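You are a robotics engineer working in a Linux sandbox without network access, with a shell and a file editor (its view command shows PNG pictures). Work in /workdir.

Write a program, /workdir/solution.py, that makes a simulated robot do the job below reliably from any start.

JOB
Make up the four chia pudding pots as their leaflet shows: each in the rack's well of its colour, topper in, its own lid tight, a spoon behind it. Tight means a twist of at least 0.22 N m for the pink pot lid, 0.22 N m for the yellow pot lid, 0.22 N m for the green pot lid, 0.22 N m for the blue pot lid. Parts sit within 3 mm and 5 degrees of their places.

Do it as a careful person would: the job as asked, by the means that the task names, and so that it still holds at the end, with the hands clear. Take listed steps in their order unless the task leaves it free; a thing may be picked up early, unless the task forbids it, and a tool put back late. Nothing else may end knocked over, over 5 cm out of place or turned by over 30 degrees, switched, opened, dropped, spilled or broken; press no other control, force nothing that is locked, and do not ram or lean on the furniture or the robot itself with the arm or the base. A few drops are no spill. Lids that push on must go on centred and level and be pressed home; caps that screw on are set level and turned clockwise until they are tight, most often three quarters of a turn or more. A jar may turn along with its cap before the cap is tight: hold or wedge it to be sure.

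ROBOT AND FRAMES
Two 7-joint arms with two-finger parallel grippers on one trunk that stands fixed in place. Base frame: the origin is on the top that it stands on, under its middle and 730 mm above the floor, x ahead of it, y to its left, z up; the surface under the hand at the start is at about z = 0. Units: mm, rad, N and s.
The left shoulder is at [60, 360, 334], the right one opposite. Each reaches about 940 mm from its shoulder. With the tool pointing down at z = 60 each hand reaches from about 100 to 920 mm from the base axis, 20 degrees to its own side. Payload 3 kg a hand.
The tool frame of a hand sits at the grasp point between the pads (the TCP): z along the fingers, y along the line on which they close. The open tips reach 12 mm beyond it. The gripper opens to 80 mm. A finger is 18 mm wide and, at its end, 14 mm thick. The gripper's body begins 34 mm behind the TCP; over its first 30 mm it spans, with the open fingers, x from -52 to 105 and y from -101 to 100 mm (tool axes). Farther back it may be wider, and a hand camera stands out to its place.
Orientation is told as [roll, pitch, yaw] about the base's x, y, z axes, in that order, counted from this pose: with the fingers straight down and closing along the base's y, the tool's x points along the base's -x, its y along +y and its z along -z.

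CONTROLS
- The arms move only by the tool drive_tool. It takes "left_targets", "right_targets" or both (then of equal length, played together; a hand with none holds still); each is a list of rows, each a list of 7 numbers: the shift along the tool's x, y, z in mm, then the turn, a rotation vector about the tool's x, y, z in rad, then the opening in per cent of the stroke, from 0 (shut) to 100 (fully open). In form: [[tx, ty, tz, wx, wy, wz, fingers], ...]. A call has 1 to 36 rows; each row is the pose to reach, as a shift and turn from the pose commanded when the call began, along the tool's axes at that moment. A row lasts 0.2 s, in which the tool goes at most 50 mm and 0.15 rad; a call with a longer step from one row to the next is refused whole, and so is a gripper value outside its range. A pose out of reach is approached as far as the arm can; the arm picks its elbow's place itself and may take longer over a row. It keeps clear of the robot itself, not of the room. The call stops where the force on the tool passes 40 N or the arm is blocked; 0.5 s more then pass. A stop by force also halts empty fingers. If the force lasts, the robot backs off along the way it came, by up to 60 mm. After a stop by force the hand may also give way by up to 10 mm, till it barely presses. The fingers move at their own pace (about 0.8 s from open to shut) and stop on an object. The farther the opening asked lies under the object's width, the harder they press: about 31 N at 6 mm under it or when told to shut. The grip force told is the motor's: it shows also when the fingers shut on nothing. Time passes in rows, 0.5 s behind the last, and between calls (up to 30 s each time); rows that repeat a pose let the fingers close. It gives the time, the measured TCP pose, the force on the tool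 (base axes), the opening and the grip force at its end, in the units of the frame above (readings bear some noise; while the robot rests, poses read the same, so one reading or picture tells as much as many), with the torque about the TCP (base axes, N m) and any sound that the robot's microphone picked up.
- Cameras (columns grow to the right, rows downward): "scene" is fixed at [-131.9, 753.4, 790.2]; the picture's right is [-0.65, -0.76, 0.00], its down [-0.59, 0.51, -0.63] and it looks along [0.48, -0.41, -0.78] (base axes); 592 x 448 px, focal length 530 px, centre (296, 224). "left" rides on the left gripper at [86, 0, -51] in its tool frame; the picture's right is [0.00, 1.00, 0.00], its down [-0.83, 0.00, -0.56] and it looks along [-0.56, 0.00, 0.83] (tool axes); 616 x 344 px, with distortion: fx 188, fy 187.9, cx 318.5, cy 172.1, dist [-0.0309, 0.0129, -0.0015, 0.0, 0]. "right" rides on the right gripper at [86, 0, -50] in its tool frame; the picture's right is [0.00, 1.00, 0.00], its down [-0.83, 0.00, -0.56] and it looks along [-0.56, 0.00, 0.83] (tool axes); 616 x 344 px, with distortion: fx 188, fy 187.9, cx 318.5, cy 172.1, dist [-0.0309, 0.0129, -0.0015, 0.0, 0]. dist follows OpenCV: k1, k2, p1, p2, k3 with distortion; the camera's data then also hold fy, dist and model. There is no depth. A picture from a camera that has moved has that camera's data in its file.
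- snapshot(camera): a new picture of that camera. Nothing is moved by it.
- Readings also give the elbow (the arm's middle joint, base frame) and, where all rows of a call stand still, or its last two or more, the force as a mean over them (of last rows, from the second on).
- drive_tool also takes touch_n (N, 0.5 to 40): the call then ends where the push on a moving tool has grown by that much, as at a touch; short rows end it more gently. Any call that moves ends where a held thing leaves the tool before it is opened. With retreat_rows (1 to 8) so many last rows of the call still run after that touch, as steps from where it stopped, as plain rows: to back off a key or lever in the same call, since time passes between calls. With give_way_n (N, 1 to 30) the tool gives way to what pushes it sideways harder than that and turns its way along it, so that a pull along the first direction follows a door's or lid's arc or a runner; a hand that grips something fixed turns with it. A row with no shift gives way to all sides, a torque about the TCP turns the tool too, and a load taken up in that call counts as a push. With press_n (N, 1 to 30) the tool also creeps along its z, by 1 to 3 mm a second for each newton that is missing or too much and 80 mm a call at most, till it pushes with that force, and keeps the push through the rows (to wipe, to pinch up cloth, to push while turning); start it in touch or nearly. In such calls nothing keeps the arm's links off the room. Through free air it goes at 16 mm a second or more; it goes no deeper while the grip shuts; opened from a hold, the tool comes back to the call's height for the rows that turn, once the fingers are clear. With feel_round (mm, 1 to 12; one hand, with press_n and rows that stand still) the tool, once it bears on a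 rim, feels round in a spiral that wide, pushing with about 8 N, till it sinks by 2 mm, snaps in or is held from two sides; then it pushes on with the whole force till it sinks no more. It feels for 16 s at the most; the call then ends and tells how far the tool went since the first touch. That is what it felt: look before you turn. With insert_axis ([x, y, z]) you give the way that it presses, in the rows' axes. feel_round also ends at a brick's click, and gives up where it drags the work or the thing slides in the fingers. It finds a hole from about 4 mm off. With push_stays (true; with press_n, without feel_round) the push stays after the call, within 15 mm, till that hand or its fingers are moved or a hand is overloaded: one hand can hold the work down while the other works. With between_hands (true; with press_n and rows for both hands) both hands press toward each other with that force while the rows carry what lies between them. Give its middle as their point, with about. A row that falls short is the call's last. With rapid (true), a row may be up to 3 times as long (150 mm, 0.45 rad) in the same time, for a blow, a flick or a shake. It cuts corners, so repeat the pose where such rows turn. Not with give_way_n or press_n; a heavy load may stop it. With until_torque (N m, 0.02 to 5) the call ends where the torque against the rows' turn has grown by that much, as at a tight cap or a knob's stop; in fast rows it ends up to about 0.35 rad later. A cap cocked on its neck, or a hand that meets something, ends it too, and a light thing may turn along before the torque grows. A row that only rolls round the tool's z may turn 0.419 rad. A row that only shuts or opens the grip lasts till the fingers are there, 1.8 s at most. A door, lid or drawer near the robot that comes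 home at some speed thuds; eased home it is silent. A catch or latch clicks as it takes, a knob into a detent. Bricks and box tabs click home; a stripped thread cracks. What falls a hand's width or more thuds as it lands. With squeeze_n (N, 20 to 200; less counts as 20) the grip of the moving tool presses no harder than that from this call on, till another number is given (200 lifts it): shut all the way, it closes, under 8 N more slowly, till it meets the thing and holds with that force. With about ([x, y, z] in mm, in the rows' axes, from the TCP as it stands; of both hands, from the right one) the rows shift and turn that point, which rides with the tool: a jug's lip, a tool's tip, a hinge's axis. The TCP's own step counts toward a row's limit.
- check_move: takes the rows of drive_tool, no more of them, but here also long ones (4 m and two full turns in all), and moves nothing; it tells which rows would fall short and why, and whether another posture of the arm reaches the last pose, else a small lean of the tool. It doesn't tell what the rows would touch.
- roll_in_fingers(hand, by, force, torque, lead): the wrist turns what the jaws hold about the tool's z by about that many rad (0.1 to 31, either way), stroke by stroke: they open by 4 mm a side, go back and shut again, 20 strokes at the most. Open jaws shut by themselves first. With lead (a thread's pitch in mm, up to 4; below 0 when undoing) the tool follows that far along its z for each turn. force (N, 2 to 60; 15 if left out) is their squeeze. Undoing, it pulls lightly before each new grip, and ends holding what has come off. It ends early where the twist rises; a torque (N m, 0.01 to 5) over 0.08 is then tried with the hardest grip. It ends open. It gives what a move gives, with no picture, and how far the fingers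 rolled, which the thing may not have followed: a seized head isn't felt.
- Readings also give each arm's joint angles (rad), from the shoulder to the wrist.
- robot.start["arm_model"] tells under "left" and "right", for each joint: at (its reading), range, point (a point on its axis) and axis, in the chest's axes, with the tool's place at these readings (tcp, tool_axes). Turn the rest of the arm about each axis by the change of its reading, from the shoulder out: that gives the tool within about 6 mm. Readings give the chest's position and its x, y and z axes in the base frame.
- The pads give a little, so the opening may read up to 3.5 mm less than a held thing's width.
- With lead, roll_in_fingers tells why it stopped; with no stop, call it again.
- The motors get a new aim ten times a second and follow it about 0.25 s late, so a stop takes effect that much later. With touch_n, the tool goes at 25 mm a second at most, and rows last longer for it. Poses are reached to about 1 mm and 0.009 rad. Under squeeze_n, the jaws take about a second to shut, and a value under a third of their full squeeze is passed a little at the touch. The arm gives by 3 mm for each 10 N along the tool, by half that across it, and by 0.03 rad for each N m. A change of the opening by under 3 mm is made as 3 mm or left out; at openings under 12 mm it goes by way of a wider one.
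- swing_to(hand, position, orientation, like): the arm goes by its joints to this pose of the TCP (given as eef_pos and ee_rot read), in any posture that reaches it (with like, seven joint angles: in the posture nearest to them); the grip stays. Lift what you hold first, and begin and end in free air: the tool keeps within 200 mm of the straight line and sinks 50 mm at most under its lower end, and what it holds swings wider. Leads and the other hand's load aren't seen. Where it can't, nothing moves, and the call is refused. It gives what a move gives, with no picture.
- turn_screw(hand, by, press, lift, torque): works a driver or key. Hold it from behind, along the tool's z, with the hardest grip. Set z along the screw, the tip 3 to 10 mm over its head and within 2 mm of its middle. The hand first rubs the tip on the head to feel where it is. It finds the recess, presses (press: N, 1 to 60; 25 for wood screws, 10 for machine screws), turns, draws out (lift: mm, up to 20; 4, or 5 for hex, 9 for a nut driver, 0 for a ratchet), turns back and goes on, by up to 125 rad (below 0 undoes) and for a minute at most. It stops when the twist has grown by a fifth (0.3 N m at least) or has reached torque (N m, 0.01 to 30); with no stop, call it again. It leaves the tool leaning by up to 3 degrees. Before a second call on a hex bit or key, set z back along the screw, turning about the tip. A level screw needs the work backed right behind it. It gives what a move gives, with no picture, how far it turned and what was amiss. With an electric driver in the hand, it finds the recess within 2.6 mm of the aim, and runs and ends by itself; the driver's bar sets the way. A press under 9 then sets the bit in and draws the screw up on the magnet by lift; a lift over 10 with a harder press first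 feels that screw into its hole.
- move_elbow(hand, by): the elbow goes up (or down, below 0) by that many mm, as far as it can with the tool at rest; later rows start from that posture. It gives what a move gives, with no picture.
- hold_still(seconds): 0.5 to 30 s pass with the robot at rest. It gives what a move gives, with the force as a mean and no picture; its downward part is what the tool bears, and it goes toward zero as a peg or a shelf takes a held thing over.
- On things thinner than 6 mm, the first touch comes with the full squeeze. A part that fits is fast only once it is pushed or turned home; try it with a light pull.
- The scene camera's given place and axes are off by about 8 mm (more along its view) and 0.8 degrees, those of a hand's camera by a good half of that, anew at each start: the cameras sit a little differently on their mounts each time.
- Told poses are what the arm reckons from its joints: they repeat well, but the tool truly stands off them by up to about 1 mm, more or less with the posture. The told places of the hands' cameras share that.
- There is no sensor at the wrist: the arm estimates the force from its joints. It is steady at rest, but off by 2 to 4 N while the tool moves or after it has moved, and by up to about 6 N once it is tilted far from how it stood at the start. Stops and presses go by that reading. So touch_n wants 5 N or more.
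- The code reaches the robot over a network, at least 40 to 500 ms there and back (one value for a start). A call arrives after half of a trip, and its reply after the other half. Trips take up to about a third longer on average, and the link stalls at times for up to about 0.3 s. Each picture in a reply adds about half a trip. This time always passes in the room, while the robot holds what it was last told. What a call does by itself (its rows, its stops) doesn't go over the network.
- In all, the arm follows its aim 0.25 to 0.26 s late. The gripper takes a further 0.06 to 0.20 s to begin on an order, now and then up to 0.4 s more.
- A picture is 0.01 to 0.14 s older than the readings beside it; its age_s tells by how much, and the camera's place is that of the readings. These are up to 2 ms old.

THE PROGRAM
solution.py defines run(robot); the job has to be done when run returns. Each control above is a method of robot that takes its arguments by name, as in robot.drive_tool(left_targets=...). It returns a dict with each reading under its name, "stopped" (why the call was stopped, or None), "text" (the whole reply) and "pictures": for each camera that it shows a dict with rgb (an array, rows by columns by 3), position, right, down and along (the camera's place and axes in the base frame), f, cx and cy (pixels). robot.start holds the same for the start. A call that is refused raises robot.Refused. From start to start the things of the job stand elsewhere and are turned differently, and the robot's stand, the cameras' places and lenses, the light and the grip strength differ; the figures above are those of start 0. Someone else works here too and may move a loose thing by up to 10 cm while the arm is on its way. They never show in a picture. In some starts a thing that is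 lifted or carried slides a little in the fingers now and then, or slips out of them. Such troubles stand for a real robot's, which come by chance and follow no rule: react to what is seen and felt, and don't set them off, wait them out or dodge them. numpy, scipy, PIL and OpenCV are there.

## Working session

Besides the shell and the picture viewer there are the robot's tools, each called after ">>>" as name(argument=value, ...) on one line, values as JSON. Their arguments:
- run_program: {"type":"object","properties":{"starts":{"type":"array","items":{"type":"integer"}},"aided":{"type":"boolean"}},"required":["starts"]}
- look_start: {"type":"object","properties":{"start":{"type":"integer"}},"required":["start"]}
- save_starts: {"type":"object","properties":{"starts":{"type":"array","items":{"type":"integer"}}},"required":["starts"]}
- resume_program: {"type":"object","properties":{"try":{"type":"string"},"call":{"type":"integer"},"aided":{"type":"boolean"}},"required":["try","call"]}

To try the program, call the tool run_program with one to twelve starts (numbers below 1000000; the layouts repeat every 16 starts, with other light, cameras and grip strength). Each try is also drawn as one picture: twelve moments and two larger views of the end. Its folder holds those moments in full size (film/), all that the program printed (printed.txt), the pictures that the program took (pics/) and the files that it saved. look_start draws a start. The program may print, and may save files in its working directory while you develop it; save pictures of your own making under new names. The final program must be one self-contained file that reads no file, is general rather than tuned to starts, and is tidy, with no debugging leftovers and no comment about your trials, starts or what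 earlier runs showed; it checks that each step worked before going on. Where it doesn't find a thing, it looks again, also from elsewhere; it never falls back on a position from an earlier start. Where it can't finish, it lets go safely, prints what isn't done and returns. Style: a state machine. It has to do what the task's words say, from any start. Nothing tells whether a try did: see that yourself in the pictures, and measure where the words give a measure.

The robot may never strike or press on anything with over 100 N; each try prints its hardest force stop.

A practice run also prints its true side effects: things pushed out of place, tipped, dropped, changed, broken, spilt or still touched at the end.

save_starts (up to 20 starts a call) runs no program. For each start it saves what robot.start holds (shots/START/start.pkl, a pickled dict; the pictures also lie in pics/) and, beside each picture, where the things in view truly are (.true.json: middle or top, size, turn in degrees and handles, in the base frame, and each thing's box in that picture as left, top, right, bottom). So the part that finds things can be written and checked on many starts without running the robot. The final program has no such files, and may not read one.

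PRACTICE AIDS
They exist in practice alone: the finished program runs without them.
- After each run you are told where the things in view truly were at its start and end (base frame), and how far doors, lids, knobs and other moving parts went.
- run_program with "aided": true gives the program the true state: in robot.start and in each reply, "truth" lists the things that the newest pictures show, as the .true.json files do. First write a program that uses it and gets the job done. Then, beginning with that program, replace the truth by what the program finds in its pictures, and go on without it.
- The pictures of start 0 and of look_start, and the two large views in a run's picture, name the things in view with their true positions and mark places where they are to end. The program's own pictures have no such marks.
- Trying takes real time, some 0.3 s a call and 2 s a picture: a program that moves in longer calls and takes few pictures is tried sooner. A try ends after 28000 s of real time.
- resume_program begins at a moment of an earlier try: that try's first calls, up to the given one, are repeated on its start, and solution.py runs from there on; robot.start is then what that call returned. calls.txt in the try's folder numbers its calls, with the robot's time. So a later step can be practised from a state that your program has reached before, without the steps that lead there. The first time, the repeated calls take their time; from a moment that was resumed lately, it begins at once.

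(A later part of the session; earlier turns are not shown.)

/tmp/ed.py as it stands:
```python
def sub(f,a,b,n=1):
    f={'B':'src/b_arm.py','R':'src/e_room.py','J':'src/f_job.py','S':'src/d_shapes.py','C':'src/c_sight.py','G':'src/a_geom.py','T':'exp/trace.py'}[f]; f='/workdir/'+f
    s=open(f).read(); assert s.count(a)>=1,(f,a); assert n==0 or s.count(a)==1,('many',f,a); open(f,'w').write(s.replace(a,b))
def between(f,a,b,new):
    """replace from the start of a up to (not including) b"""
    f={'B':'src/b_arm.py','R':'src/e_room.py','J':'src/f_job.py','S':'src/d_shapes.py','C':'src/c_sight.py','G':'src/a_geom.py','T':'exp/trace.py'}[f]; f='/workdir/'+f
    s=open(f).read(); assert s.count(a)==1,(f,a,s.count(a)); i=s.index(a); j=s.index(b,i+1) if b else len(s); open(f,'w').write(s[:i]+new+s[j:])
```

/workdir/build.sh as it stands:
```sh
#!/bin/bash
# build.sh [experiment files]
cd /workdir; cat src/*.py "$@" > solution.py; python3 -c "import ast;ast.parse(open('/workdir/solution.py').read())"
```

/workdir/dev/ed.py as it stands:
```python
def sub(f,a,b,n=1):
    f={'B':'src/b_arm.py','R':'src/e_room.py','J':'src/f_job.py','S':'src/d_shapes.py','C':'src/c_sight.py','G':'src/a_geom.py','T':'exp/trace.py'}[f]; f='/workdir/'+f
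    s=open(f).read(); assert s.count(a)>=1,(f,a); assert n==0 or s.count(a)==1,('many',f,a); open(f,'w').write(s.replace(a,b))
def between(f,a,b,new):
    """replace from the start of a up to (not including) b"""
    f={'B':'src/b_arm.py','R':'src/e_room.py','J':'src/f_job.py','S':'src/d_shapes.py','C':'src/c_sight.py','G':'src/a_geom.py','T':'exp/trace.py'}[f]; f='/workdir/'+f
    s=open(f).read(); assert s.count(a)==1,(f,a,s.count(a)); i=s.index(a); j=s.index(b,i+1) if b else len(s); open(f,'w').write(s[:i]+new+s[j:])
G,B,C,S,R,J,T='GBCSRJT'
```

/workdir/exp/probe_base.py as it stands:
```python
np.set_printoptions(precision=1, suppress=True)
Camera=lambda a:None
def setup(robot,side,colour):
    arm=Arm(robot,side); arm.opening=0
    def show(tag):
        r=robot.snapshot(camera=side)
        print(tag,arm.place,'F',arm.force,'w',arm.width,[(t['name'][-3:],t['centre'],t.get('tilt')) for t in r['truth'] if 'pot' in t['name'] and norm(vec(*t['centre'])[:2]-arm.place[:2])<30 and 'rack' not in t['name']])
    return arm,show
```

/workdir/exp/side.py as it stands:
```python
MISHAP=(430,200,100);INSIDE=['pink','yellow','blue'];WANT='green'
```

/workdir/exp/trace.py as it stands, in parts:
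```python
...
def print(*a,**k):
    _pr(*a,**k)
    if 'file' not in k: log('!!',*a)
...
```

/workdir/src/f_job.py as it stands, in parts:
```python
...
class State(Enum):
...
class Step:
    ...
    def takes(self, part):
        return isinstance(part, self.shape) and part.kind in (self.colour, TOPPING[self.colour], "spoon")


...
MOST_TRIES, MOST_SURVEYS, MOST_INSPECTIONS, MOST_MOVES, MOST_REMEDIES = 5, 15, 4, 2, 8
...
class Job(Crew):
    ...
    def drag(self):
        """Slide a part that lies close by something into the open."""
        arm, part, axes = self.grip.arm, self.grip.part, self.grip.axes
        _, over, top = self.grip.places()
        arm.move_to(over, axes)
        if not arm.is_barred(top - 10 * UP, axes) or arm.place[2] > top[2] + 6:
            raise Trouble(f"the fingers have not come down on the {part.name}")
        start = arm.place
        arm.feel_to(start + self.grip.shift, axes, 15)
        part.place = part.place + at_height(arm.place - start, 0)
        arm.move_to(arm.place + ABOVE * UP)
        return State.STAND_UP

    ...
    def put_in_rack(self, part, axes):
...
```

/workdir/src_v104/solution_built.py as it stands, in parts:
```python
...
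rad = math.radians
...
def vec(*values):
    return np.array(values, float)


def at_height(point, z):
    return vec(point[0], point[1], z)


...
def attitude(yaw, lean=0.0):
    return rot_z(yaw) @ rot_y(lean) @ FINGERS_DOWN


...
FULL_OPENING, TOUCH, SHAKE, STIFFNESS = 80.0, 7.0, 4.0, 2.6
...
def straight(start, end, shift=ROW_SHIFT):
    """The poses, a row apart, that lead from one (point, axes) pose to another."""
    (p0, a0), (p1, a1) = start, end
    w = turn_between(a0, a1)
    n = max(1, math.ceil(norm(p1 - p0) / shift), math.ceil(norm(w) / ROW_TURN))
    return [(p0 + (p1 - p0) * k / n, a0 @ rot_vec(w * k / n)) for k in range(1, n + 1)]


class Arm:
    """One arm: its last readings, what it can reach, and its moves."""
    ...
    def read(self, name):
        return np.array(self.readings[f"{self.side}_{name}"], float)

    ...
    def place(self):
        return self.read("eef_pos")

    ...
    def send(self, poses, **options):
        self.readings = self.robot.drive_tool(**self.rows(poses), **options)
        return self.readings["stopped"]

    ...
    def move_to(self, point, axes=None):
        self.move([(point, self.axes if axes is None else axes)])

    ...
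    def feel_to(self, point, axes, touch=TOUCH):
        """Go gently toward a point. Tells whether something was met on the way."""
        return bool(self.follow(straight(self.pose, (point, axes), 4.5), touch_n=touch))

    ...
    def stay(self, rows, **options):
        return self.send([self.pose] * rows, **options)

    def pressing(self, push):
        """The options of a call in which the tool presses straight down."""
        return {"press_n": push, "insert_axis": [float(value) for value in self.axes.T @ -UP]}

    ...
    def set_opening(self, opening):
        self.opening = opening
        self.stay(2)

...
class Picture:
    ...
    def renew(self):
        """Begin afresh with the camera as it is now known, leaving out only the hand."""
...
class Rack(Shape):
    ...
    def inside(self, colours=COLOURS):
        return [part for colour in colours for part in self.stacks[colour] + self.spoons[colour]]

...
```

```bash
cd /workdir; grep -n "^==\|find_astray\|approach\|!!" runs/105_start1164/log.txt | cut -c1-220 | head -50
```

```text
1:== look_round 
91:   find_astray True [('green pot', array([416.2, 196.2,  26.5]), 89, -88)]
102:   find_astray True [('green pot', array([416.2, 196.2,  26.5]), 89, -88), ('strawberry topper', array([330.2, 267.5,  15.1]), 3, 164)]
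113:   find_astray False [('green pot', array([416.2, 196.2,  26.5]), 89, -88), ('strawberry topper', array([330.2, 267.5,  15.1]), 3, 164), ('strawberry topper', array([ 0. ,  0. , 12.8]), 0, 0)]
114:== stand_up 
123:   find_astray True [('green pot', array([417.3, 195.9,  26.4]), 91, -88), ('strawberry topper', array([330.2, 267.5,  15.1]), 3, 164), ('strawberry topper', array([ 0. ,  0. , 12.8]), 0, 0)]
126:   approach_to_drag True right cost 32 yaw 0 lean 0 shift [-2.3 70.  -0. ]
127:== drag 
134:== stand_up 
143:   find_astray True [('green pot', array([417.2, 198. ,  28. ]), 90, -87), ('strawberry topper', array([330.2, 267.5,  15.1]), 3, 164), ('strawberry topper', array([ 0. ,  0. , 12.8]), 0, 0)]
147:   approach_to_drag True right cost 32 yaw 0 lean 0 shift [-3.4 69.9 -0. ]
148:== drag 
155:== stand_up 
160:   find_astray True [('green pot', array([416.5, 200.5,  27.2]), 90, -88), ('strawberry topper', array([330.2, 267.5,  15.1]), 3, 164), ('strawberry topper', array([ 0. ,  0. , 12.8]), 0, 0)]
162:   approach_to_drag True right cost 32 yaw 0 lean 0 shift [-2.5 70.  -0. ]
163:== drag 
170:== stand_up 
178:   find_astray True [('green pot', array([416.5, 202. ,  28.1]), 90, -88), ('strawberry topper', array([330.2, 267.5,  15.1]), 3, 164), ('strawberry topper', array([ 0. ,  0. , 12.8]), 0, 0)]
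182:   approach_to_drag True right cost 32 yaw 0 lean 0 shift [-2.9 69.9 -0. ]
183:== drag 
190:== stand_up 
198:   find_astray True [('green pot', array([415.6, 204. ,  27.6]), 90, -89), ('strawberry topper', array([330.2, 267.5,  15.1]), 3, 164), ('strawberry topper', array([ 0. ,  0. , 12.8]), 0, 0)]
202:   approach_to_drag True right cost 32 yaw 0 lean 0 shift [-1.3 70.  -0. ]
203:== drag 
210:== stand_up 
219:   find_astray True [('green pot', array([416.1, 206.2,  28.6]), 89, -89), ('strawberry topper', array([330.2, 267.5,  15.1]), 3, 164), ('strawberry topper', array([ 0. ,  0. , 12.8]), 0, 0)]
223:   approach_to_drag True right cost 32 yaw 0 lean 0 shift [-1.8 70.  -0. ]
224:== drag 
231:== stand_up 
239:   find_astray True [('green pot', array([416.5, 208.1,  27.9]), 89, -89), ('strawberry topper', array([330.2, 267.5,  15.1]), 3, 164), ('strawberry topper', array([ 0. ,  0. , 12.8]), 0, 0)]
243:   approach_to_drag True right cost 32 yaw 0 lean 0 shift [-1.2 70.  -0. ]
244:== drag 
251:== stand_up 
260:   find_astray True [('green pot', array([415.1, 218.3,  27.8]), 90, -90), ('strawberry topper', array([330.2, 267.5,  15.1]), 3, 164), ('strawberry topper', array([ 0. ,  0. , 12.8]), 0, 0)]
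264:   approach_to_drag True right cost 29 yaw 0 lean 0 shift [-0. 40. -0.]
265:== drag 
272:== stand_up 
280:   find_astray True [('green pot', array([414.5, 258.1,  27.8]), 90, -90), ('strawberry topper', array([332. , 271.8,  20.1]), 37, -149), ('strawberry topper', array([ 0. ,  0. , 12.8]), 0, 0)]
282:   approach right strawberry topper [338.5 275.8  10. ] cost 45 yaw 41 lean 0 hold 20.0+0 tilt 0
285:!! Looking round: the strawberry topper is not where it was
286:== release 
289:== check 
290:== look_round 
371:   find_astray True [('green pot', array([416. , 218.9,  24.7]), 88, -90)]
374:   find_astray True [('green pot', array([416. , 218.9,  24.7]), 88, -90), ('strawberry topper', array([300. , -37.9,  25.3]), 107, 0)]
378:   find_astray True [('green pot', array([416. , 218.9,  24.7]), 88, -90), ('strawberry topper', array([300. , -37.9,  25.3]), 107, 0), ('strawberry topper', array([320.2, 222.7,  82.2]), 77, -91)]
379:== stand_up 
387:   find_astray True [('green pot', array([416. , 218.9,  24.7]), 88, -90), ('strawberry topper', array([297.6, -37.7,  20.8]), 92, -180), ('strawberry topper', array([320.2, 222.7,  82.2]), 77, -91)]
394:   find_astray True [('green pot', array([416. , 218.9,  24.7]), 88, -90), ('strawberry topper', array([297.6, -37.7,  20.8]), 92, -180), ('strawberry topper', array([330.2, 271.8,  22.4]), 47, -116)]
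399:   approach left strawberry topper [334.3 280.3  13.8] cost 92 yaw 74 lean 40 hold 20.0+8 tilt -28
```

```bash
cd /workdir; sed -n '124,134p;244,272p' runs/105_start1164/log.txt | cut -c1-200; grep -n "POT_RADIUS\|POT_HEIGHT\|BAND_FOOT" src/d_shapes.py | head -4
```

```text
#76 r13 t824 [417.1 196.3 160.7] [ 0.1 -0.1] F [-2.5  1.  -0.5] Mz -0.17 w0.0
#77 move_elbow t824 [0.719, 0.56, 0.316, 1.763, -0.222, 0.852, 1.134] [218.9, -185.9, 560.2] None
   approach_to_drag True right cost 32 yaw 0 lean 0 shift [-2.3 70.  -0. ]
== drag 
#78 r3 t826 [417.  195.7  95.6] [ 0.1 -0.1] F [-0.7  0.8  0.3] Mz -0.05 w0.0
#79 r10 t828 [418.2 195.7  66.4] [ 0.1 -0.1] F [-2.2 -1.5  1.7] Mz -0.10 w0.0 touch_n=7.0 STOP stopped in row 9 (right hand): the force on the tool changed by as much as was asked; the commanded pose 
#80 r4 t829 [417.8 195.9  66.4] [ 0.1 -0.1] F [-0.8 -1.3  0.6] Mz -0.10 w0.0 touch_n=7.0 STOP stopped in row 2 (right hand): the force on the tool changed by as much as was asked; the commanded pose n
#81 r4 t830 [418.  196.2  66.4] [ 0.1 -0.1] F [-1.8 -1.2 -1.2] Mz -0.13 w0.0 touch_n=7.0 STOP stopped in row 3 (right hand): the force on the tool changed by as much as was asked; the commanded pose n
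#82 r17 t834 [416.1 265.8  66.4] [-0.2  0.3] F [-0.9  1.6  1.1] Mz -0.15 w0.0 touch_n=15
#83 r3 t836 [415.5 265.7 111.5] [-0.2  0.3] F [-1.7  2.4 -1. ] Mz -0.06 w0.0
== stand_up 
== drag 
#183 r3 t1067 [416.2 207.7  96.3] [-0.2 -0.2] F [-2.7  0.9  0. ] Mz -0.05 w0.0
#184 r10 t1069 [417.2 208.2  66.4] [0.3 0.2] F [-1.4  1.8 -1.5] Mz 0.10 w0.0 touch_n=7.0 STOP stopped in row 9 (right hand): the force on the tool changed by as much as was asked; the commanded pose n
#185 r4 t1070 [416.8 208.   66.4] [0.1 0.1] F [-1.2 -1.6  0.2] Mz 0.03 w0.0 touch_n=7.0 STOP stopped in row 3 (right hand): the force on the tool changed by as much as was asked; the commanded pose no
#186 r4 t1072 [417.1 208.   66.4] [0.1 0.1] F [-1.6 -0.6  0.5] Mz 0.00 w0.0 touch_n=7.0 STOP stopped in row 2 (right hand): the force on the tool changed by as much as was asked; the commanded pose no
#187 r17 t1076 [415.2 277.8  65.9] [-0.4  0.1] F [-1.5  1.3 -1.8] Mz -0.04 w0.0 touch_n=15
#188 r3 t1077 [415.1 277.9 110.9] [-0.4  0.1] F [-1.3  2.7 -1. ] Mz -0.08 w0.0
== stand_up 
#190 r6 t1079 [404.  278.1 187.9] [ 0.3 15.7] F [ 1.5 -0.2 -0.4] Mz 0.01 w80.0
#191 pic 28
#193 r36 t1088 [417.9 285.4 186.6] [-150.    16.1] F [-0.5  1.9 -0.4] Mz 0.04 w80.0
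#194 r7 t1090 [419.  286.9 187.8] [-120.5   15.8] F [-2.4 -0.6  0.1] Mz -0.10 w80.0
#195 move_elbow t1091 [0.808, 0.642, 0.297, 1.635, -0.291, 0.625, -2.944] [217.0, -161.0, 539.9] None
#196 pic 29
   fit green pot [416.  220.4  78. ] d [2.7 4.2 0. ] tilt 180.0 sup 0.13 n 25
   fit green pot [414.6 277.9  78. ] d [0. 0. 0.] tilt 180.0 sup 0.00 n 0
   find_astray True [('green pot', array([415.1, 218.3,  27.8]), 90, -90), ('strawberry topper', array([330.2, 267.5,  15.1]), 3, 164), ('strawberry topper', array([ 0. ,  0. , 12.8]), 0, 0)]
#198 r36 t1105 [416.4 226.8 165.1] [29.9  1.9] F [-2.1  1.   0.6] Mz -0.09 w0.0
#199 r7 t1107 [414.9 218.1 161.6] [0.2 0.1] F [-2.   0.3  1.2] Mz -0.17 w0.0
#200 move_elbow t1108 [1.3, 0.611, -0.325, 1.677, 0.237, 0.894, 0.874] [150.9, -130.9, 548.0] None
   approach_to_drag True right cost 29 yaw 0 lean 0 shift [-0. 40. -0.]
== drag 
#201 r3 t1110 [415.1 218.1  96.7] [0.2 0.1] F [-1.5 -1.1 -0.4] Mz 0.10 w0.0
#202 r10 t1112 [415.8 218.6  66.2] [-0.2  0.1] F [-2.9  0.8  1.7] Mz 0.02 w0.0 touch_n=7.0 STOP stopped in row 9 (right hand): the force on the tool changed by as much as was asked; the commanded pose
#203 r4 t1113 [415.7 218.4  66.2] [-0.3  0.1] F [-3.2  0.5  0.7] Mz 0.04 w0.0 touch_n=7.0 STOP stopped in row 3 (right hand): the force on the tool changed by as much as was asked; the commanded pose 
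#204 r4 t1114 [415.7 218.6  66.3] [-0.2 -0.1] F [-1.1  0.2 -0.2] Mz 0.08 w0.0 touch_n=7.0 STOP stopped in row 3 (right hand): the force on the tool changed by as much as was asked; the commanded pose 
#205 r10 t1117 [415.1 258.4  66.3] [0.2 0. ] F [1.  2.9 0.7] Mz -0.18 w0.0 touch_n=15
#206 r3 t1118 [414.9 258.5 111.2] [0.2 0. ] F [-1.9  0.1 -1.4] Mz -0.13 w0.0
== stand_up 
11:POT_RADIUS, POT_HEIGHT, BAND_FOOT, BAND_TOP = 27.1, 78.0, 29.3, 51.4
207:    radius, height, width = POT_RADIUS, POT_HEIGHT, 53.5
213:        arcs = [circle(z * UP, POT_RADIUS, side, cue, 96) for z, side in ((BAND_FOOT, "above"), (BAND_TOP, "below"))]
214:        sides = flanks(POT_RADIUS, BAND_FOOT, BAND_TOP, eye, cue) if self.astray else []
```

```bash
cd /workdir; cat > /tmp/e.py <<'EOF'
exec(open('/workdir/dev/ed.py').read())
sub(J,'''        arm.feel_to(start + self.grip.shift, axes, 15)
''','''        arm.stay(3, **arm.pressing(TOUCH))
        arm.send(straight(arm.pose, (arm.place + self.grip.shift, axes), 5), **arm.pressing(TOUCH))
''')
EOF
python3 /tmp/e.py
cat > exp/d1.py <<'EOF'
_fr=Job.find_rack
def fr(job,pictures,spare):
    _fr(job,pictures,spare)
    for a in job.arms.values(): a.camera.cast*=0
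    for p in pictures: p.renew()
    if not job.room.rack.inside():
        for c in INSIDE:
            job.step=next(s for s in job.steps if s.colour==c); job.step.done=True
            job.put_in_rack(next(p for p in job.room.kit if job.step.takes(p)),None)
        job.step=None
Job.find_rack=fr
MOST_SURVEYS=3; MOST_REMEDIES=5
def experiment(job):
    job.mishap=vec(*MISHAP)
    job.steps=[s for s in job.steps if s.stage==0 and s.colour in INSIDE+[WANT]]
    job.inspections=99
    job.run()
Job.make_room=lambda s:State.CHOOSE
_run=run
def run(robot):
    robot.start['pictures']={s:robot.snapshot(camera=s)['pictures'][s] for s in ('left','right')}
    _run(robot)
EOF
./build.sh exp/trace.py exp/side.py exp/d1.py
```

```text
(no output)
```

>>> resume_program(try="099_start1164", call=290)

```text
start 1164: the program ran to its end; ended at 1123 s after 223 calls; force stops 2, the hardest at 40 N; side effects: none; picture: runs/106_start1164/film.png
truly, at the start (base frame, mm): white pot rack middle [336.0, 51.0, 20.0], turned -90.0 degrees; pink pudding pot middle [381.0, -257.0, 39.0], turned -86.0 degrees; strawberry topper middle [133.0, -224.0, 13.0], turned -61.0 degrees; bamboo spoon middle [471.0, 119.0, 20.0], turned 90.0 degrees; yellow pudding pot middle [483.0, 253.0, 39.0], turned -95.0 degrees; granola topper middle [184.0, 194.0, 13.0], turned -105.0 degrees; bamboo spoon middle [471.0, 73.0, 20.0], turned 90.0 degrees; green pudding pot middle [347.0, 352.0, 39.0], turned -102.0 degrees; strawberry topper middle [329.0, 271.0, 13.0], turned -79.0 degrees; bamboo spoon middle [471.0, 27.0, 20.0], turned 90.0 degrees; blue pudding pot middle [462.0, -135.0, 39.0], turned -97.0 degrees; granola topper middle [319.0, -165.0, 13.0], turned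 -95.0 degrees; bamboo spoon middle [471.0, -19.0, 20.0], turned 90.0 degrees; pink pot lid middle [193.0, 352.0, 14.0], turned -54.0 degrees; yellow pot lid middle [206.0, -96.0, 14.0], turned 174.0 degrees; green pot lid middle [504.0, -256.0, 14.0], turned -96.0 degrees
truly, at the end (base frame, mm): white pot rack middle [335.0, 51.0, 20.0], turned -90.0 degrees; pink pudding pot middle [320.0, 181.0, 45.0], turned -99.0 degrees; strawberry topper middle [133.0, -224.0, 13.0], turned -61.0 degrees; bamboo spoon middle [471.0, 119.0, 20.0], turned 90.0 degrees; yellow pudding pot middle [321.0, 95.0, 45.0], turned -40.0 degrees; granola topper middle [184.0, 194.0, 13.0], turned -105.0 degrees; bamboo spoon middle [471.0, 73.0, 20.0], turned 90.0 degrees; green pudding pot middle [414.0, 237.0, 27.0], turned -179.0 degrees; strawberry topper middle [329.0, 271.0, 13.0], turned -79.0 degrees; bamboo spoon middle [471.0, 27.0, 20.0], turned 90.0 degrees; blue pudding pot middle [320.0, -77.0, 45.0], turned -136.0 degrees; granola topper middle [319.0, -165.0, 13.0], turned -95.0 degrees; bamboo spoon middle [471.0, -19.0, 20.0], turned 90.0 degrees; pink pot lid middle [193.0, 352.0, 14.0], turned -54.0 degrees; yellow pot lid middle [206.0, -96.0, 14.0], turned 174.0 degrees; green pot lid middle [504.0, -256.0, 14.0], turned -96.0 degrees
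Looking round: the fingers closed to 57 mm instead of on the green pot
Looking round: the fingers closed to 57 mm instead of on the green pot
Looking round: the fingers closed to 57 mm instead of on the green pot
Not done: green pot in its well
```

```bash
cd /workdir; d=$(ls -d runs/* | tail -1); grep -n "^==\|find_astray\|approach\|!!\|press_n" $d/log.txt | cut -c1-170 | head -40
```

```text
1:== look_round 
83:   find_astray True [('green pot', array([416.5, 196. ,  26.4]), 89, -88)]
84:== stand_up 
92:   find_astray True [('green pot', array([417.3, 195.7,  26.1]), 90, -88)]
94:   approach_to_drag True right cost 32 yaw 0 lean 0 shift [-2.9 69.9 -0. ]
95:== drag 
100:#81 r3 t812 [418.5 195.4  66.7] [ 0.  -0.1] F [-0.5 -3.4  6.7] Mz -0.14 w0.0 press_n=7.0
101:#82 r15 t814 [415.9 225.9  66.6] [ 0.1 -0. ] F [-0.8  1.1  0. ] Mz -0.12 w0.0 press_n=7.0 STOP stopped in row 8 (right hand): the force on the tool passed its limit a
103:== stand_up 
110:   find_astray True [('green pot', array([415.1, 218.1,  26.6]), 89, -89)]
112:   approach_to_drag True right cost 29 yaw 0 lean 0 shift [-1. 40. -0.]
113:== drag 
118:#97 r3 t840 [415.9 218.8  66. ] [ 0.2 -0.1] F [-2.3 -1.8  8.5] Mz -0.19 w0.0 press_n=7.0
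119:#98 r8 t842 [415.5 238.9  65.9] [ 0.3 -0.1] F [-2.1  0.6 -0.7] Mz -0.08 w0.0 press_n=7.0 STOP stopped in row 6 (right hand): the force on the tool passed its limit at
121:== stand_up 
129:   find_astray True [('green pot', array([414.6, 234.6,  26.3]), 89, -88)]
131:   approach right green pot [413.5 273.6  25.8] cost 56 yaw 82 lean -12 hold 39.0+8 tilt -10
138:!! Looking round: the fingers closed to 57 mm instead of on the green pot
139:== release 
142:== check 
143:== look_round 
213:   find_astray True [('green pot', array([414.9, 234.5,  22.8]), 89, -89)]
214:== stand_up 
222:   find_astray True [('green pot', array([415. , 234.2,  26.1]), 88, -89)]
225:   approach right green pot [414.  273.1  25. ] cost 96 yaw 81 lean -12 hold 39.0+8 tilt -10
232:!! Looking round: the fingers closed to 57 mm instead of on the green pot
233:== release 
236:== check 
237:== look_round 
309:   find_astray True [('green pot', array([414. , 235.3,  26.4]), 89, -89)]
310:== stand_up 
318:   find_astray True [('green pot', array([414.6, 234.6,  25.4]), 89, -89)]
321:   approach right green pot [413.7 273.6  24.6] cost 81 yaw 81 lean 8 hold 39.0+0 tilt -90
328:!! Looking round: the fingers closed to 57 mm instead of on the green pot
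329:== release 
332:== check 
333:== look_round 
334:== finish 
335:!! Not done: green pot in its well
```

```bash
cd /workdir; sed -n '95,102p;113,120p;130,138p;321,328p' runs/106_start1164/log.txt | cut -c1-330; cat dev/show.py | head -30
```

```text
== drag 
#77 r3 t806 [417.  195.2  95. ] [-0.2 -0.1] F [-3.  -0.3  0.5] Mz -0.04 w0.0
#78 r10 t809 [418.  195.4  66.7] [-0.  0.] F [-0.1  0.2  0.7] Mz -0.11 w0.0 touch_n=7.0 STOP stopped in row 9 (right hand): the force on the tool changed by as much as was asked; the commanded pose now lies on the row's line, as far along as the tool got
#79 r4 t810 [417.8 195.5  66.7] [0.1 0. ] F [ 0.6 -0.9  0.5] Mz -0.11 w0.0 touch_n=7.0 STOP stopped in row 2 (right hand): the force on the tool changed by as much as was asked; the commanded pose now lies on the row's line, as far along as the tool got
#80 r4 t811 [418.4 195.4  66.7] [0.1 0. ] F [-0.7 -0.6  1. ] Mz -0.15 w0.0 touch_n=7.0 STOP stopped in row 2 (right hand): the force on the tool changed by as much as was asked; the commanded pose now lies on the row's line, as far along as the tool got
#81 r3 t812 [418.5 195.4  66.7] [ 0.  -0.1] F [-0.5 -3.4  6.7] Mz -0.14 w0.0 press_n=7.0
#82 r15 t814 [415.9 225.9  66.6] [ 0.1 -0. ] F [-0.8  1.1  0. ] Mz -0.12 w0.0 press_n=7.0 STOP stopped in row 8 (right hand): the force on the tool passed its limit at 40 N (the readings are from after the stop); the commanded pose is now the measured one
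#83 r3 t815 [416.  225.5 110.9] [ 0.1 -0. ] F [-1.1  0.1  0.9] Mz -0.21 w0.0
== drag 
#93 r3 t834 [415.5 218.1  95.7] [ 0.3 -0.1] F [ 1.4  0.7 -1.2] Mz 0.02 w0.0
#94 r10 t837 [415.7 218.8  66. ] [-0.2 -0.3] F [-0.5  1.6 -0.1] Mz -0.03 w0.0 touch_n=7.0 STOP stopped in row 9 (right hand): the force on the tool changed by as much as was asked; the commanded pose now lies on the row's line, as far along as the tool got
#95 r4 t838 [415.6 218.7  66. ] [-0.3 -0. ] F [-2.1 -0.1  0.2] Mz -0.16 w0.0 touch_n=7.0 STOP stopped in row 3 (right hand): the force on the tool changed by as much as was asked; the commanded pose now lies on the row's line, as far along as the tool got
#96 r4 t839 [415.8 218.8  66. ] [0.2 0. ] F [-0.3  1.  -1.6] Mz -0.22 w0.0 touch_n=7.0 STOP stopped in row 3 (right hand): the force on the tool changed by as much as was asked; the commanded pose now lies on the row's line, as far along as the tool got
#97 r3 t840 [415.9 218.8  66. ] [ 0.2 -0.1] F [-2.3 -1.8  8.5] Mz -0.19 w0.0 press_n=7.0
#98 r8 t842 [415.5 238.9  65.9] [ 0.3 -0.1] F [-2.1  0.6 -0.7] Mz -0.08 w0.0 press_n=7.0 STOP stopped in row 6 (right hand): the force on the tool passed its limit at 40 N (the readings are from after the stop); the commanded pose is now the measured one
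#99 r3 t843 [416.1 238.8 110.9] [ 0.3 -0.1] F [-0.4  2.1 -0.2] Mz -0.04 w0.0
#108 r8 t855 [413.2 221.5 127.8] [ 81.5 -12. ] F [-1.   1.8 -0.3] Mz 0.01 w79.8
   approach right green pot [413.5 273.6  25.8] cost 56 yaw 82 lean -12 hold 39.0+8 tilt -10
#110 pic 20
   fit green pot [413.8 273.6  25.8] d [0.3 0.  0. ] tilt 89.2 sup 0.84 n 81
#111 r2 t857 [411.8 220.9 127.8] [ 81.8 -12. ] F [-1.5  0.4 -0.6] Mz -0.08 w72.8
#112 r16 t861 [415.5 234.5  64. ] [ 81.6 -11.9] F [-2.   0.5 -1. ] Mz -0.01 w72.8 touch_n=9
#113 r8 t863 [414.6 234.8  34.5] [ 81.5 -11.9] F [-1.6  1.7 -0.4] Mz -0.04 w72.8 touch_n=7.0
#114 r2 t865 [414.6 234.8  34.5] [ 81.5 -11.9] F [-1.8  1.8  0. ] Mz -0.04 w56.7
!! Looking round: the fingers closed to 57 mm instead of on the green pot
   approach right green pot [413.7 273.6  24.6] cost 81 yaw 81 lean 8 hold 39.0+0 tilt -90
#212 pic 42
   fit green pot [413.5 274.   24.6] d [-0.2  0.4  0. ] tilt 88.9 sup 0.89 n 87
#213 r2 t1108 [416.4 244.3 119.7] [81.4  8. ] F [-2.  -0.7  0.6] Mz -0.09 w72.7
#214 r16 t1112 [414.2 235.   55.4] [81.3  8.1] F [-3.   1.4 -0.3] Mz 0.07 w72.7 touch_n=9
#215 r8 t1114 [414.4 234.8  25.6] [81.4  8.1] F [-3.   3.   1.3] Mz 0.23 w72.7 touch_n=7.0
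#216 r2 t1116 [414.4 234.7  25.4] [81.4  8. ] F [-2.9  2.7  1.7] Mz 0.23 w56.7
!! Looking round: the fingers closed to 57 mm instead of on the green pot
# show.py rundir idx[:x,y,z,half] ...   whole pictures, or crops round a point
exec(open('/workdir/dev/data.py').read())
P,W=loadrun(sys.argv[1]); ims=[]
for a in sys.argv[2:]:
    i,_,r=a.partition(':'); p=P[int(i)]
    if r:
        v=list(map(float,r.split(','))); im=crop(p,v[:3],v[3],320)
    else: im=(255*(p.raw[::-1,::-1,::-1]/255.)**.75).astype(np.uint8).copy()
    cv2.putText(im,i,(3,14),0,.5,(0,255,255),1); ims.append(im)
grid(ims,4 if ims[0].shape[1]==320 else 2)
```

```bash
cd /workdir; sed -n '78,86p' runs/106_start1164/calls.txt | cut -c1-80; cat > exp/d2.py <<'EOF'
def run(robot):
    arm=Arm(robot,'right'); arm.opening=0
    def pot():
        t=next((t for t in robot.snapshot(camera='right')['truth'] if t['name']=='green pudding pot'),None)
        return t and (t['centre'],t.get('tilt'))
    axes=attitude(0,0)
    def trial(opening,push,row,dy):
        arm.move_to(at_height(arm.place,100)); arm.set_opening(opening); c=vec(*pot()[0])
        arm.move_to(at_height(c,80),axes); arm.feel_to(at_height(c,45),axes); z=arm.place[2]; y=arm.place[1]
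        if push: arm.stay(3,**arm.pressing(push))
        s=arm.send(straight(arm.pose,(arm.place+vec(0,dy,0),axes),row),**(arm.pressing(push) if push else {'touch_n':15}))
        print(opening,push,row,'z %.1f hand dy %.1f'%(z,arm.place[1]-y),'F',arm.force,'pot',c,'->',pot(),s and s[:60])
    trial(34,0,4,30); trial(34,4,4,30); trial(34,4,4,-45); trial(0,4,4,30); trial(0,4,2,-30); trial(40,0,4,30); trial(40,4,4,-30); trial(0,7,2,40)
EOF
./build.sh exp/probe_base.py exp/d2.py
```

```text
78 172.3 s move_elbow
79 173.0 s check_move
80 176.2 s drive_tool
81 176.3 s snapshot
82 176.7 s check_move
83 179.5 s drive_tool
84 179.6 s snapshot
85 199.6 s check_move
86 201.6 s drive_tool
```

>>> resume_program(try="106_start1164", call=369, aided=true)

```text
start 1164: the program ran to its end; ended at 873 s after 62 calls; force stops 2, the hardest at 40 N; side effects: cp pot2 is still touched; picture: runs/107_start1164/film.png
truly, at the start (base frame, mm): white pot rack middle [336.0, 51.0, 20.0], turned -90.0 degrees; pink pudding pot middle [381.0, -257.0, 39.0], turned -86.0 degrees; strawberry topper middle [133.0, -224.0, 13.0], turned -61.0 degrees; bamboo spoon middle [471.0, 119.0, 20.0], turned 90.0 degrees; yellow pudding pot middle [483.0, 253.0, 39.0], turned -95.0 degrees; granola topper middle [184.0, 194.0, 13.0], turned -105.0 degrees; bamboo spoon middle [471.0, 73.0, 20.0], turned 90.0 degrees; green pudding pot middle [347.0, 352.0, 39.0], turned -102.0 degrees; strawberry topper middle [329.0, 271.0, 13.0], turned -79.0 degrees; bamboo spoon middle [471.0, 27.0, 20.0], turned 90.0 degrees; blue pudding pot middle [462.0, -135.0, 39.0], turned -97.0 degrees; granola topper middle [319.0, -165.0, 13.0], turned -95.0 degrees; bamboo spoon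 middle [471.0, -19.0, 20.0], turned 90.0 degrees; pink pot lid middle [193.0, 352.0, 14.0], turned -54.0 degrees; yellow pot lid middle [206.0, -96.0, 14.0], turned 174.0 degrees; green pot lid middle [504.0, -256.0, 14.0], turned -96.0 degrees
truly, at the end (base frame, mm): white pot rack middle [336.0, 51.0, 20.0], turned -90.0 degrees; pink pudding pot middle [321.0, 181.0, 45.0], turned -99.0 degrees; bamboo spoon middle [469.0, 97.0, 20.0], turned 94.0 degrees; yellow pudding pot middle [321.0, 95.0, 45.0], turned -40.0 degrees; bamboo spoon middle [472.0, 51.0, 20.0], turned 94.0 degrees; green pudding pot middle [421.0, 154.0, 27.0], turned -177.0 degrees; strawberry topper middle [329.0, 271.0, 13.0], turned -79.0 degrees; bamboo spoon middle [475.0, 5.0, 20.0], turned 94.0 degrees; blue pudding pot middle [320.0, -77.0, 45.0], turned -136.0 degrees; granola topper middle [319.0, -165.0, 13.0], turned -95.0 degrees; bamboo spoon middle [478.0, -41.0, 20.0], turned 94.0 degrees; yellow pot lid middle [206.0, -96.0, 14.0], turned 174.0 degrees; green pot lid middle [504.0, -256.0, 14.0], turned -96.0 degrees; blue pot lid middle [522.0, 368.0, 14.0], turned -89.0 degrees; grey spoon comb middle [458.0, 26.0, 10.0], turned -86.0 degrees; pudding leaflet middle [629.0, 50.0, 89.0], turned -90.0 degrees
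34 0 4 z 66.7 hand dy 29.8 F [-2.5  0.  -1.1] pot [416. 197.  27.] -> ([416.0, 197.0, 27.0], 90) None
34 4 4 z 66.7 hand dy 9.2 F [-3.2  0.6  0.4] pot [416. 197.  27.] -> ([420.0, 204.0, 27.0], 90) stopped in row 4 (right hand): the force on the tool passed 
34 4 4 z 66.0 hand dy -44.7 F [-3.5  1.4  4.5] pot [420. 204.  27.] -> ([421.0, 177.0, 27.0], 90) None
0 4 4 z 66.1 hand dy 30.0 F [-2.3 -3.4  3.9] pot [421. 177.  27.] -> ([422.0, 198.0, 27.0], 90) None
0 4 2 z 65.9 hand dy -29.2 F [-3.2  3.8  4.8] pot [422. 198.  27.] -> ([422.0, 170.0, 27.0], 90) None
40 0 4 z 66.2 hand dy 29.6 F [-0.7  1.6 -0.4] pot [422. 170.  27.] -> ([421.0, 172.0, 27.0], 90) None
40 4 4 z 66.1 hand dy -30.1 F [-1.9  3.6  3.7] pot [421. 172.  27.] -> ([421.0, 154.0, 27.0], 90) None
0 7 2 z 66.1 hand dy 2.5 F [-1.5  1.1  0.3] pot [421. 153.  27.] -> ([421.0, 154.0, 27.0], 90) stopped in row 3 (right hand): the force on the tool passed
```

```bash
cd /workdir; cat > exp/d2.py <<'EOF'
def run(robot):
    arm=Arm(robot,'right'); arm.opening=0
    def pot():
        t=next((t for t in robot.snapshot(camera='right')['truth'] if t['name']=='green pudding pot'),None)
        return t and (t['centre'],t.get('tilt'),t['yaw'])
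    axes=attitude(rad(90),0)
    def trial(opening,push,row,dy):
        arm.move_to(at_height(arm.place,110)); arm.set_opening(opening); arm.move_to(arm.place,axes); c=vec(*pot()[0])
        arm.move_to(at_height(c,80),axes); arm.feel_to(at_height(c,45),axes); z=arm.place[2]; y=arm.place[1]
        if push: arm.stay(3,**arm.pressing(push))
        s=arm.send(straight(arm.pose,(arm.place+vec(0,dy,0),axes),row),**(arm.pressing(push) if push else {'touch_n':15}))
        print(opening,push,row,'z %.1f hand dy %.1f'%(z,arm.place[1]-y),'F',arm.force,'pot',c,'->',pot(),s and s[:60])
    def hook(dy):
        arm.move_to(at_height(arm.place,110)); arm.set_opening(0); c=vec(*pot()[0]); p=c-vec(0,np.sign(dy)*(39+9+6),0)
        arm.move_to(at_height(p,80),axes); s0=arm.feel_to(at_height(p,50),axes); y=arm.place[1]
        s=arm.feel_to(arm.place+vec(0,dy,0),axes,10)
        print('hook',s0,s,'hand dy %.1f'%(arm.place[1]-y),'F',arm.force,'pot',c,'->',end=' '); arm.move_to(at_height(arm.place,110)); print(pot())
    trial(34,4,4,40); trial(34,4,4,-40); trial(38,4,4,40); trial(38,4,4,-35); hook(60); hook(-60); trial(0,4,4,40)
    arm.move_to(at_height(arm.place,110))
EOF
./build.sh exp/probe_base.py exp/d2.py
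```

```text
(no output)
```

>>> resume_program(try="106_start1164", call=369, aided=true)

```text
start 1164: the program ran to its end; ended at 882 s after 62 calls; force stops 1, the hardest at 40 N; side effects: none; picture: runs/108_start1164/film.png
truly, at the start (base frame, mm): white pot rack middle [336.0, 51.0, 20.0], turned -90.0 degrees; pink pudding pot middle [381.0, -257.0, 39.0], turned -86.0 degrees; strawberry topper middle [133.0, -224.0, 13.0], turned -61.0 degrees; bamboo spoon middle [471.0, 119.0, 20.0], turned 90.0 degrees; yellow pudding pot middle [483.0, 253.0, 39.0], turned -95.0 degrees; granola topper middle [184.0, 194.0, 13.0], turned -105.0 degrees; bamboo spoon middle [471.0, 73.0, 20.0], turned 90.0 degrees; green pudding pot middle [347.0, 352.0, 39.0], turned -102.0 degrees; strawberry topper middle [329.0, 271.0, 13.0], turned -79.0 degrees; bamboo spoon middle [471.0, 27.0, 20.0], turned 90.0 degrees; blue pudding pot middle [462.0, -135.0, 39.0], turned -97.0 degrees; granola topper middle [319.0, -165.0, 13.0], turned -95.0 degrees; bamboo spoon middle [471.0, -19.0, 20.0], turned 90.0 degrees; pink pot lid middle [193.0, 352.0, 14.0], turned -54.0 degrees; yellow pot lid middle [206.0, -96.0, 14.0], turned 174.0 degrees; green pot lid middle [504.0, -256.0, 14.0], turned -96.0 degrees
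truly, at the end (base frame, mm): white pot rack middle [336.0, 51.0, 20.0], turned -90.0 degrees; pink pudding pot middle [321.0, 181.0, 45.0], turned -99.0 degrees; bamboo spoon middle [471.0, 119.0, 20.0], turned 90.0 degrees; yellow pudding pot middle [321.0, 95.0, 45.0], turned -40.0 degrees; granola topper middle [184.0, 194.0, 13.0], turned -105.0 degrees; bamboo spoon middle [471.0, 73.0, 20.0], turned 90.0 degrees; green pudding pot middle [416.0, 201.0, 27.0], turned -180.0 degrees; strawberry topper middle [329.0, 271.0, 13.0], turned -79.0 degrees; bamboo spoon middle [471.0, 27.0, 20.0], turned 90.0 degrees; blue pudding pot middle [320.0, -77.0, 45.0], turned -136.0 degrees; granola topper middle [319.0, -165.0, 13.0], turned -95.0 degrees; bamboo spoon middle [471.0, -19.0, 20.0], turned 90.0 degrees; pink pot lid middle [193.0, 352.0, 14.0], turned -54.0 degrees; yellow pot lid middle [206.0, -96.0, 14.0], turned 174.0 degrees; green pot lid middle [504.0, -256.0, 14.0], turned -96.0 degrees; blue pot lid middle [522.0, 368.0, 14.0], turned -89.0 degrees
34 4 4 z 60.8 hand dy 39.6 F [-1.5 -3.4  5.3] pot [416. 197.  27.] -> ([416.0, 223.0, 27.0], 90, -180.0) None
34 4 4 z 59.8 hand dy -40.0 F [-2.1  2.9  3.5] pot [416. 223.  27.] -> ([415.0, 199.0, 27.0], 90, 178.0) None
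38 4 4 z 58.5 hand dy 39.5 F [ 1.1 -1.6  2.9] pot [415. 199.  27.] -> ([416.0, 227.0, 27.0], 90, -180.0) None
38 4 4 z 59.6 hand dy -34.9 F [-1.8  2.4  5.1] pot [416. 227.  27.] -> ([415.0, 198.0, 27.0], 90, 179.0) None
hook False False hand dy 60.2 F [-2.2  0.2 -1.3] pot [415. 198.  27.] -> ([415.0, 253.0, 27.0], 90, 180.0)
hook False False hand dy -60.0 F [-1.2  0.6  0.4] pot [415. 253.  27.] -> ([416.0, 199.0, 27.0], 90, -180.0)
0 4 4 z 65.8 hand dy 1.4 F [-1.6 -0.2  2. ] pot [416. 199.  27.] -> ([416.0, 201.0, 27.0], 90, -180.0) stopped in row 2 (right hand): the force on the tool passed
```

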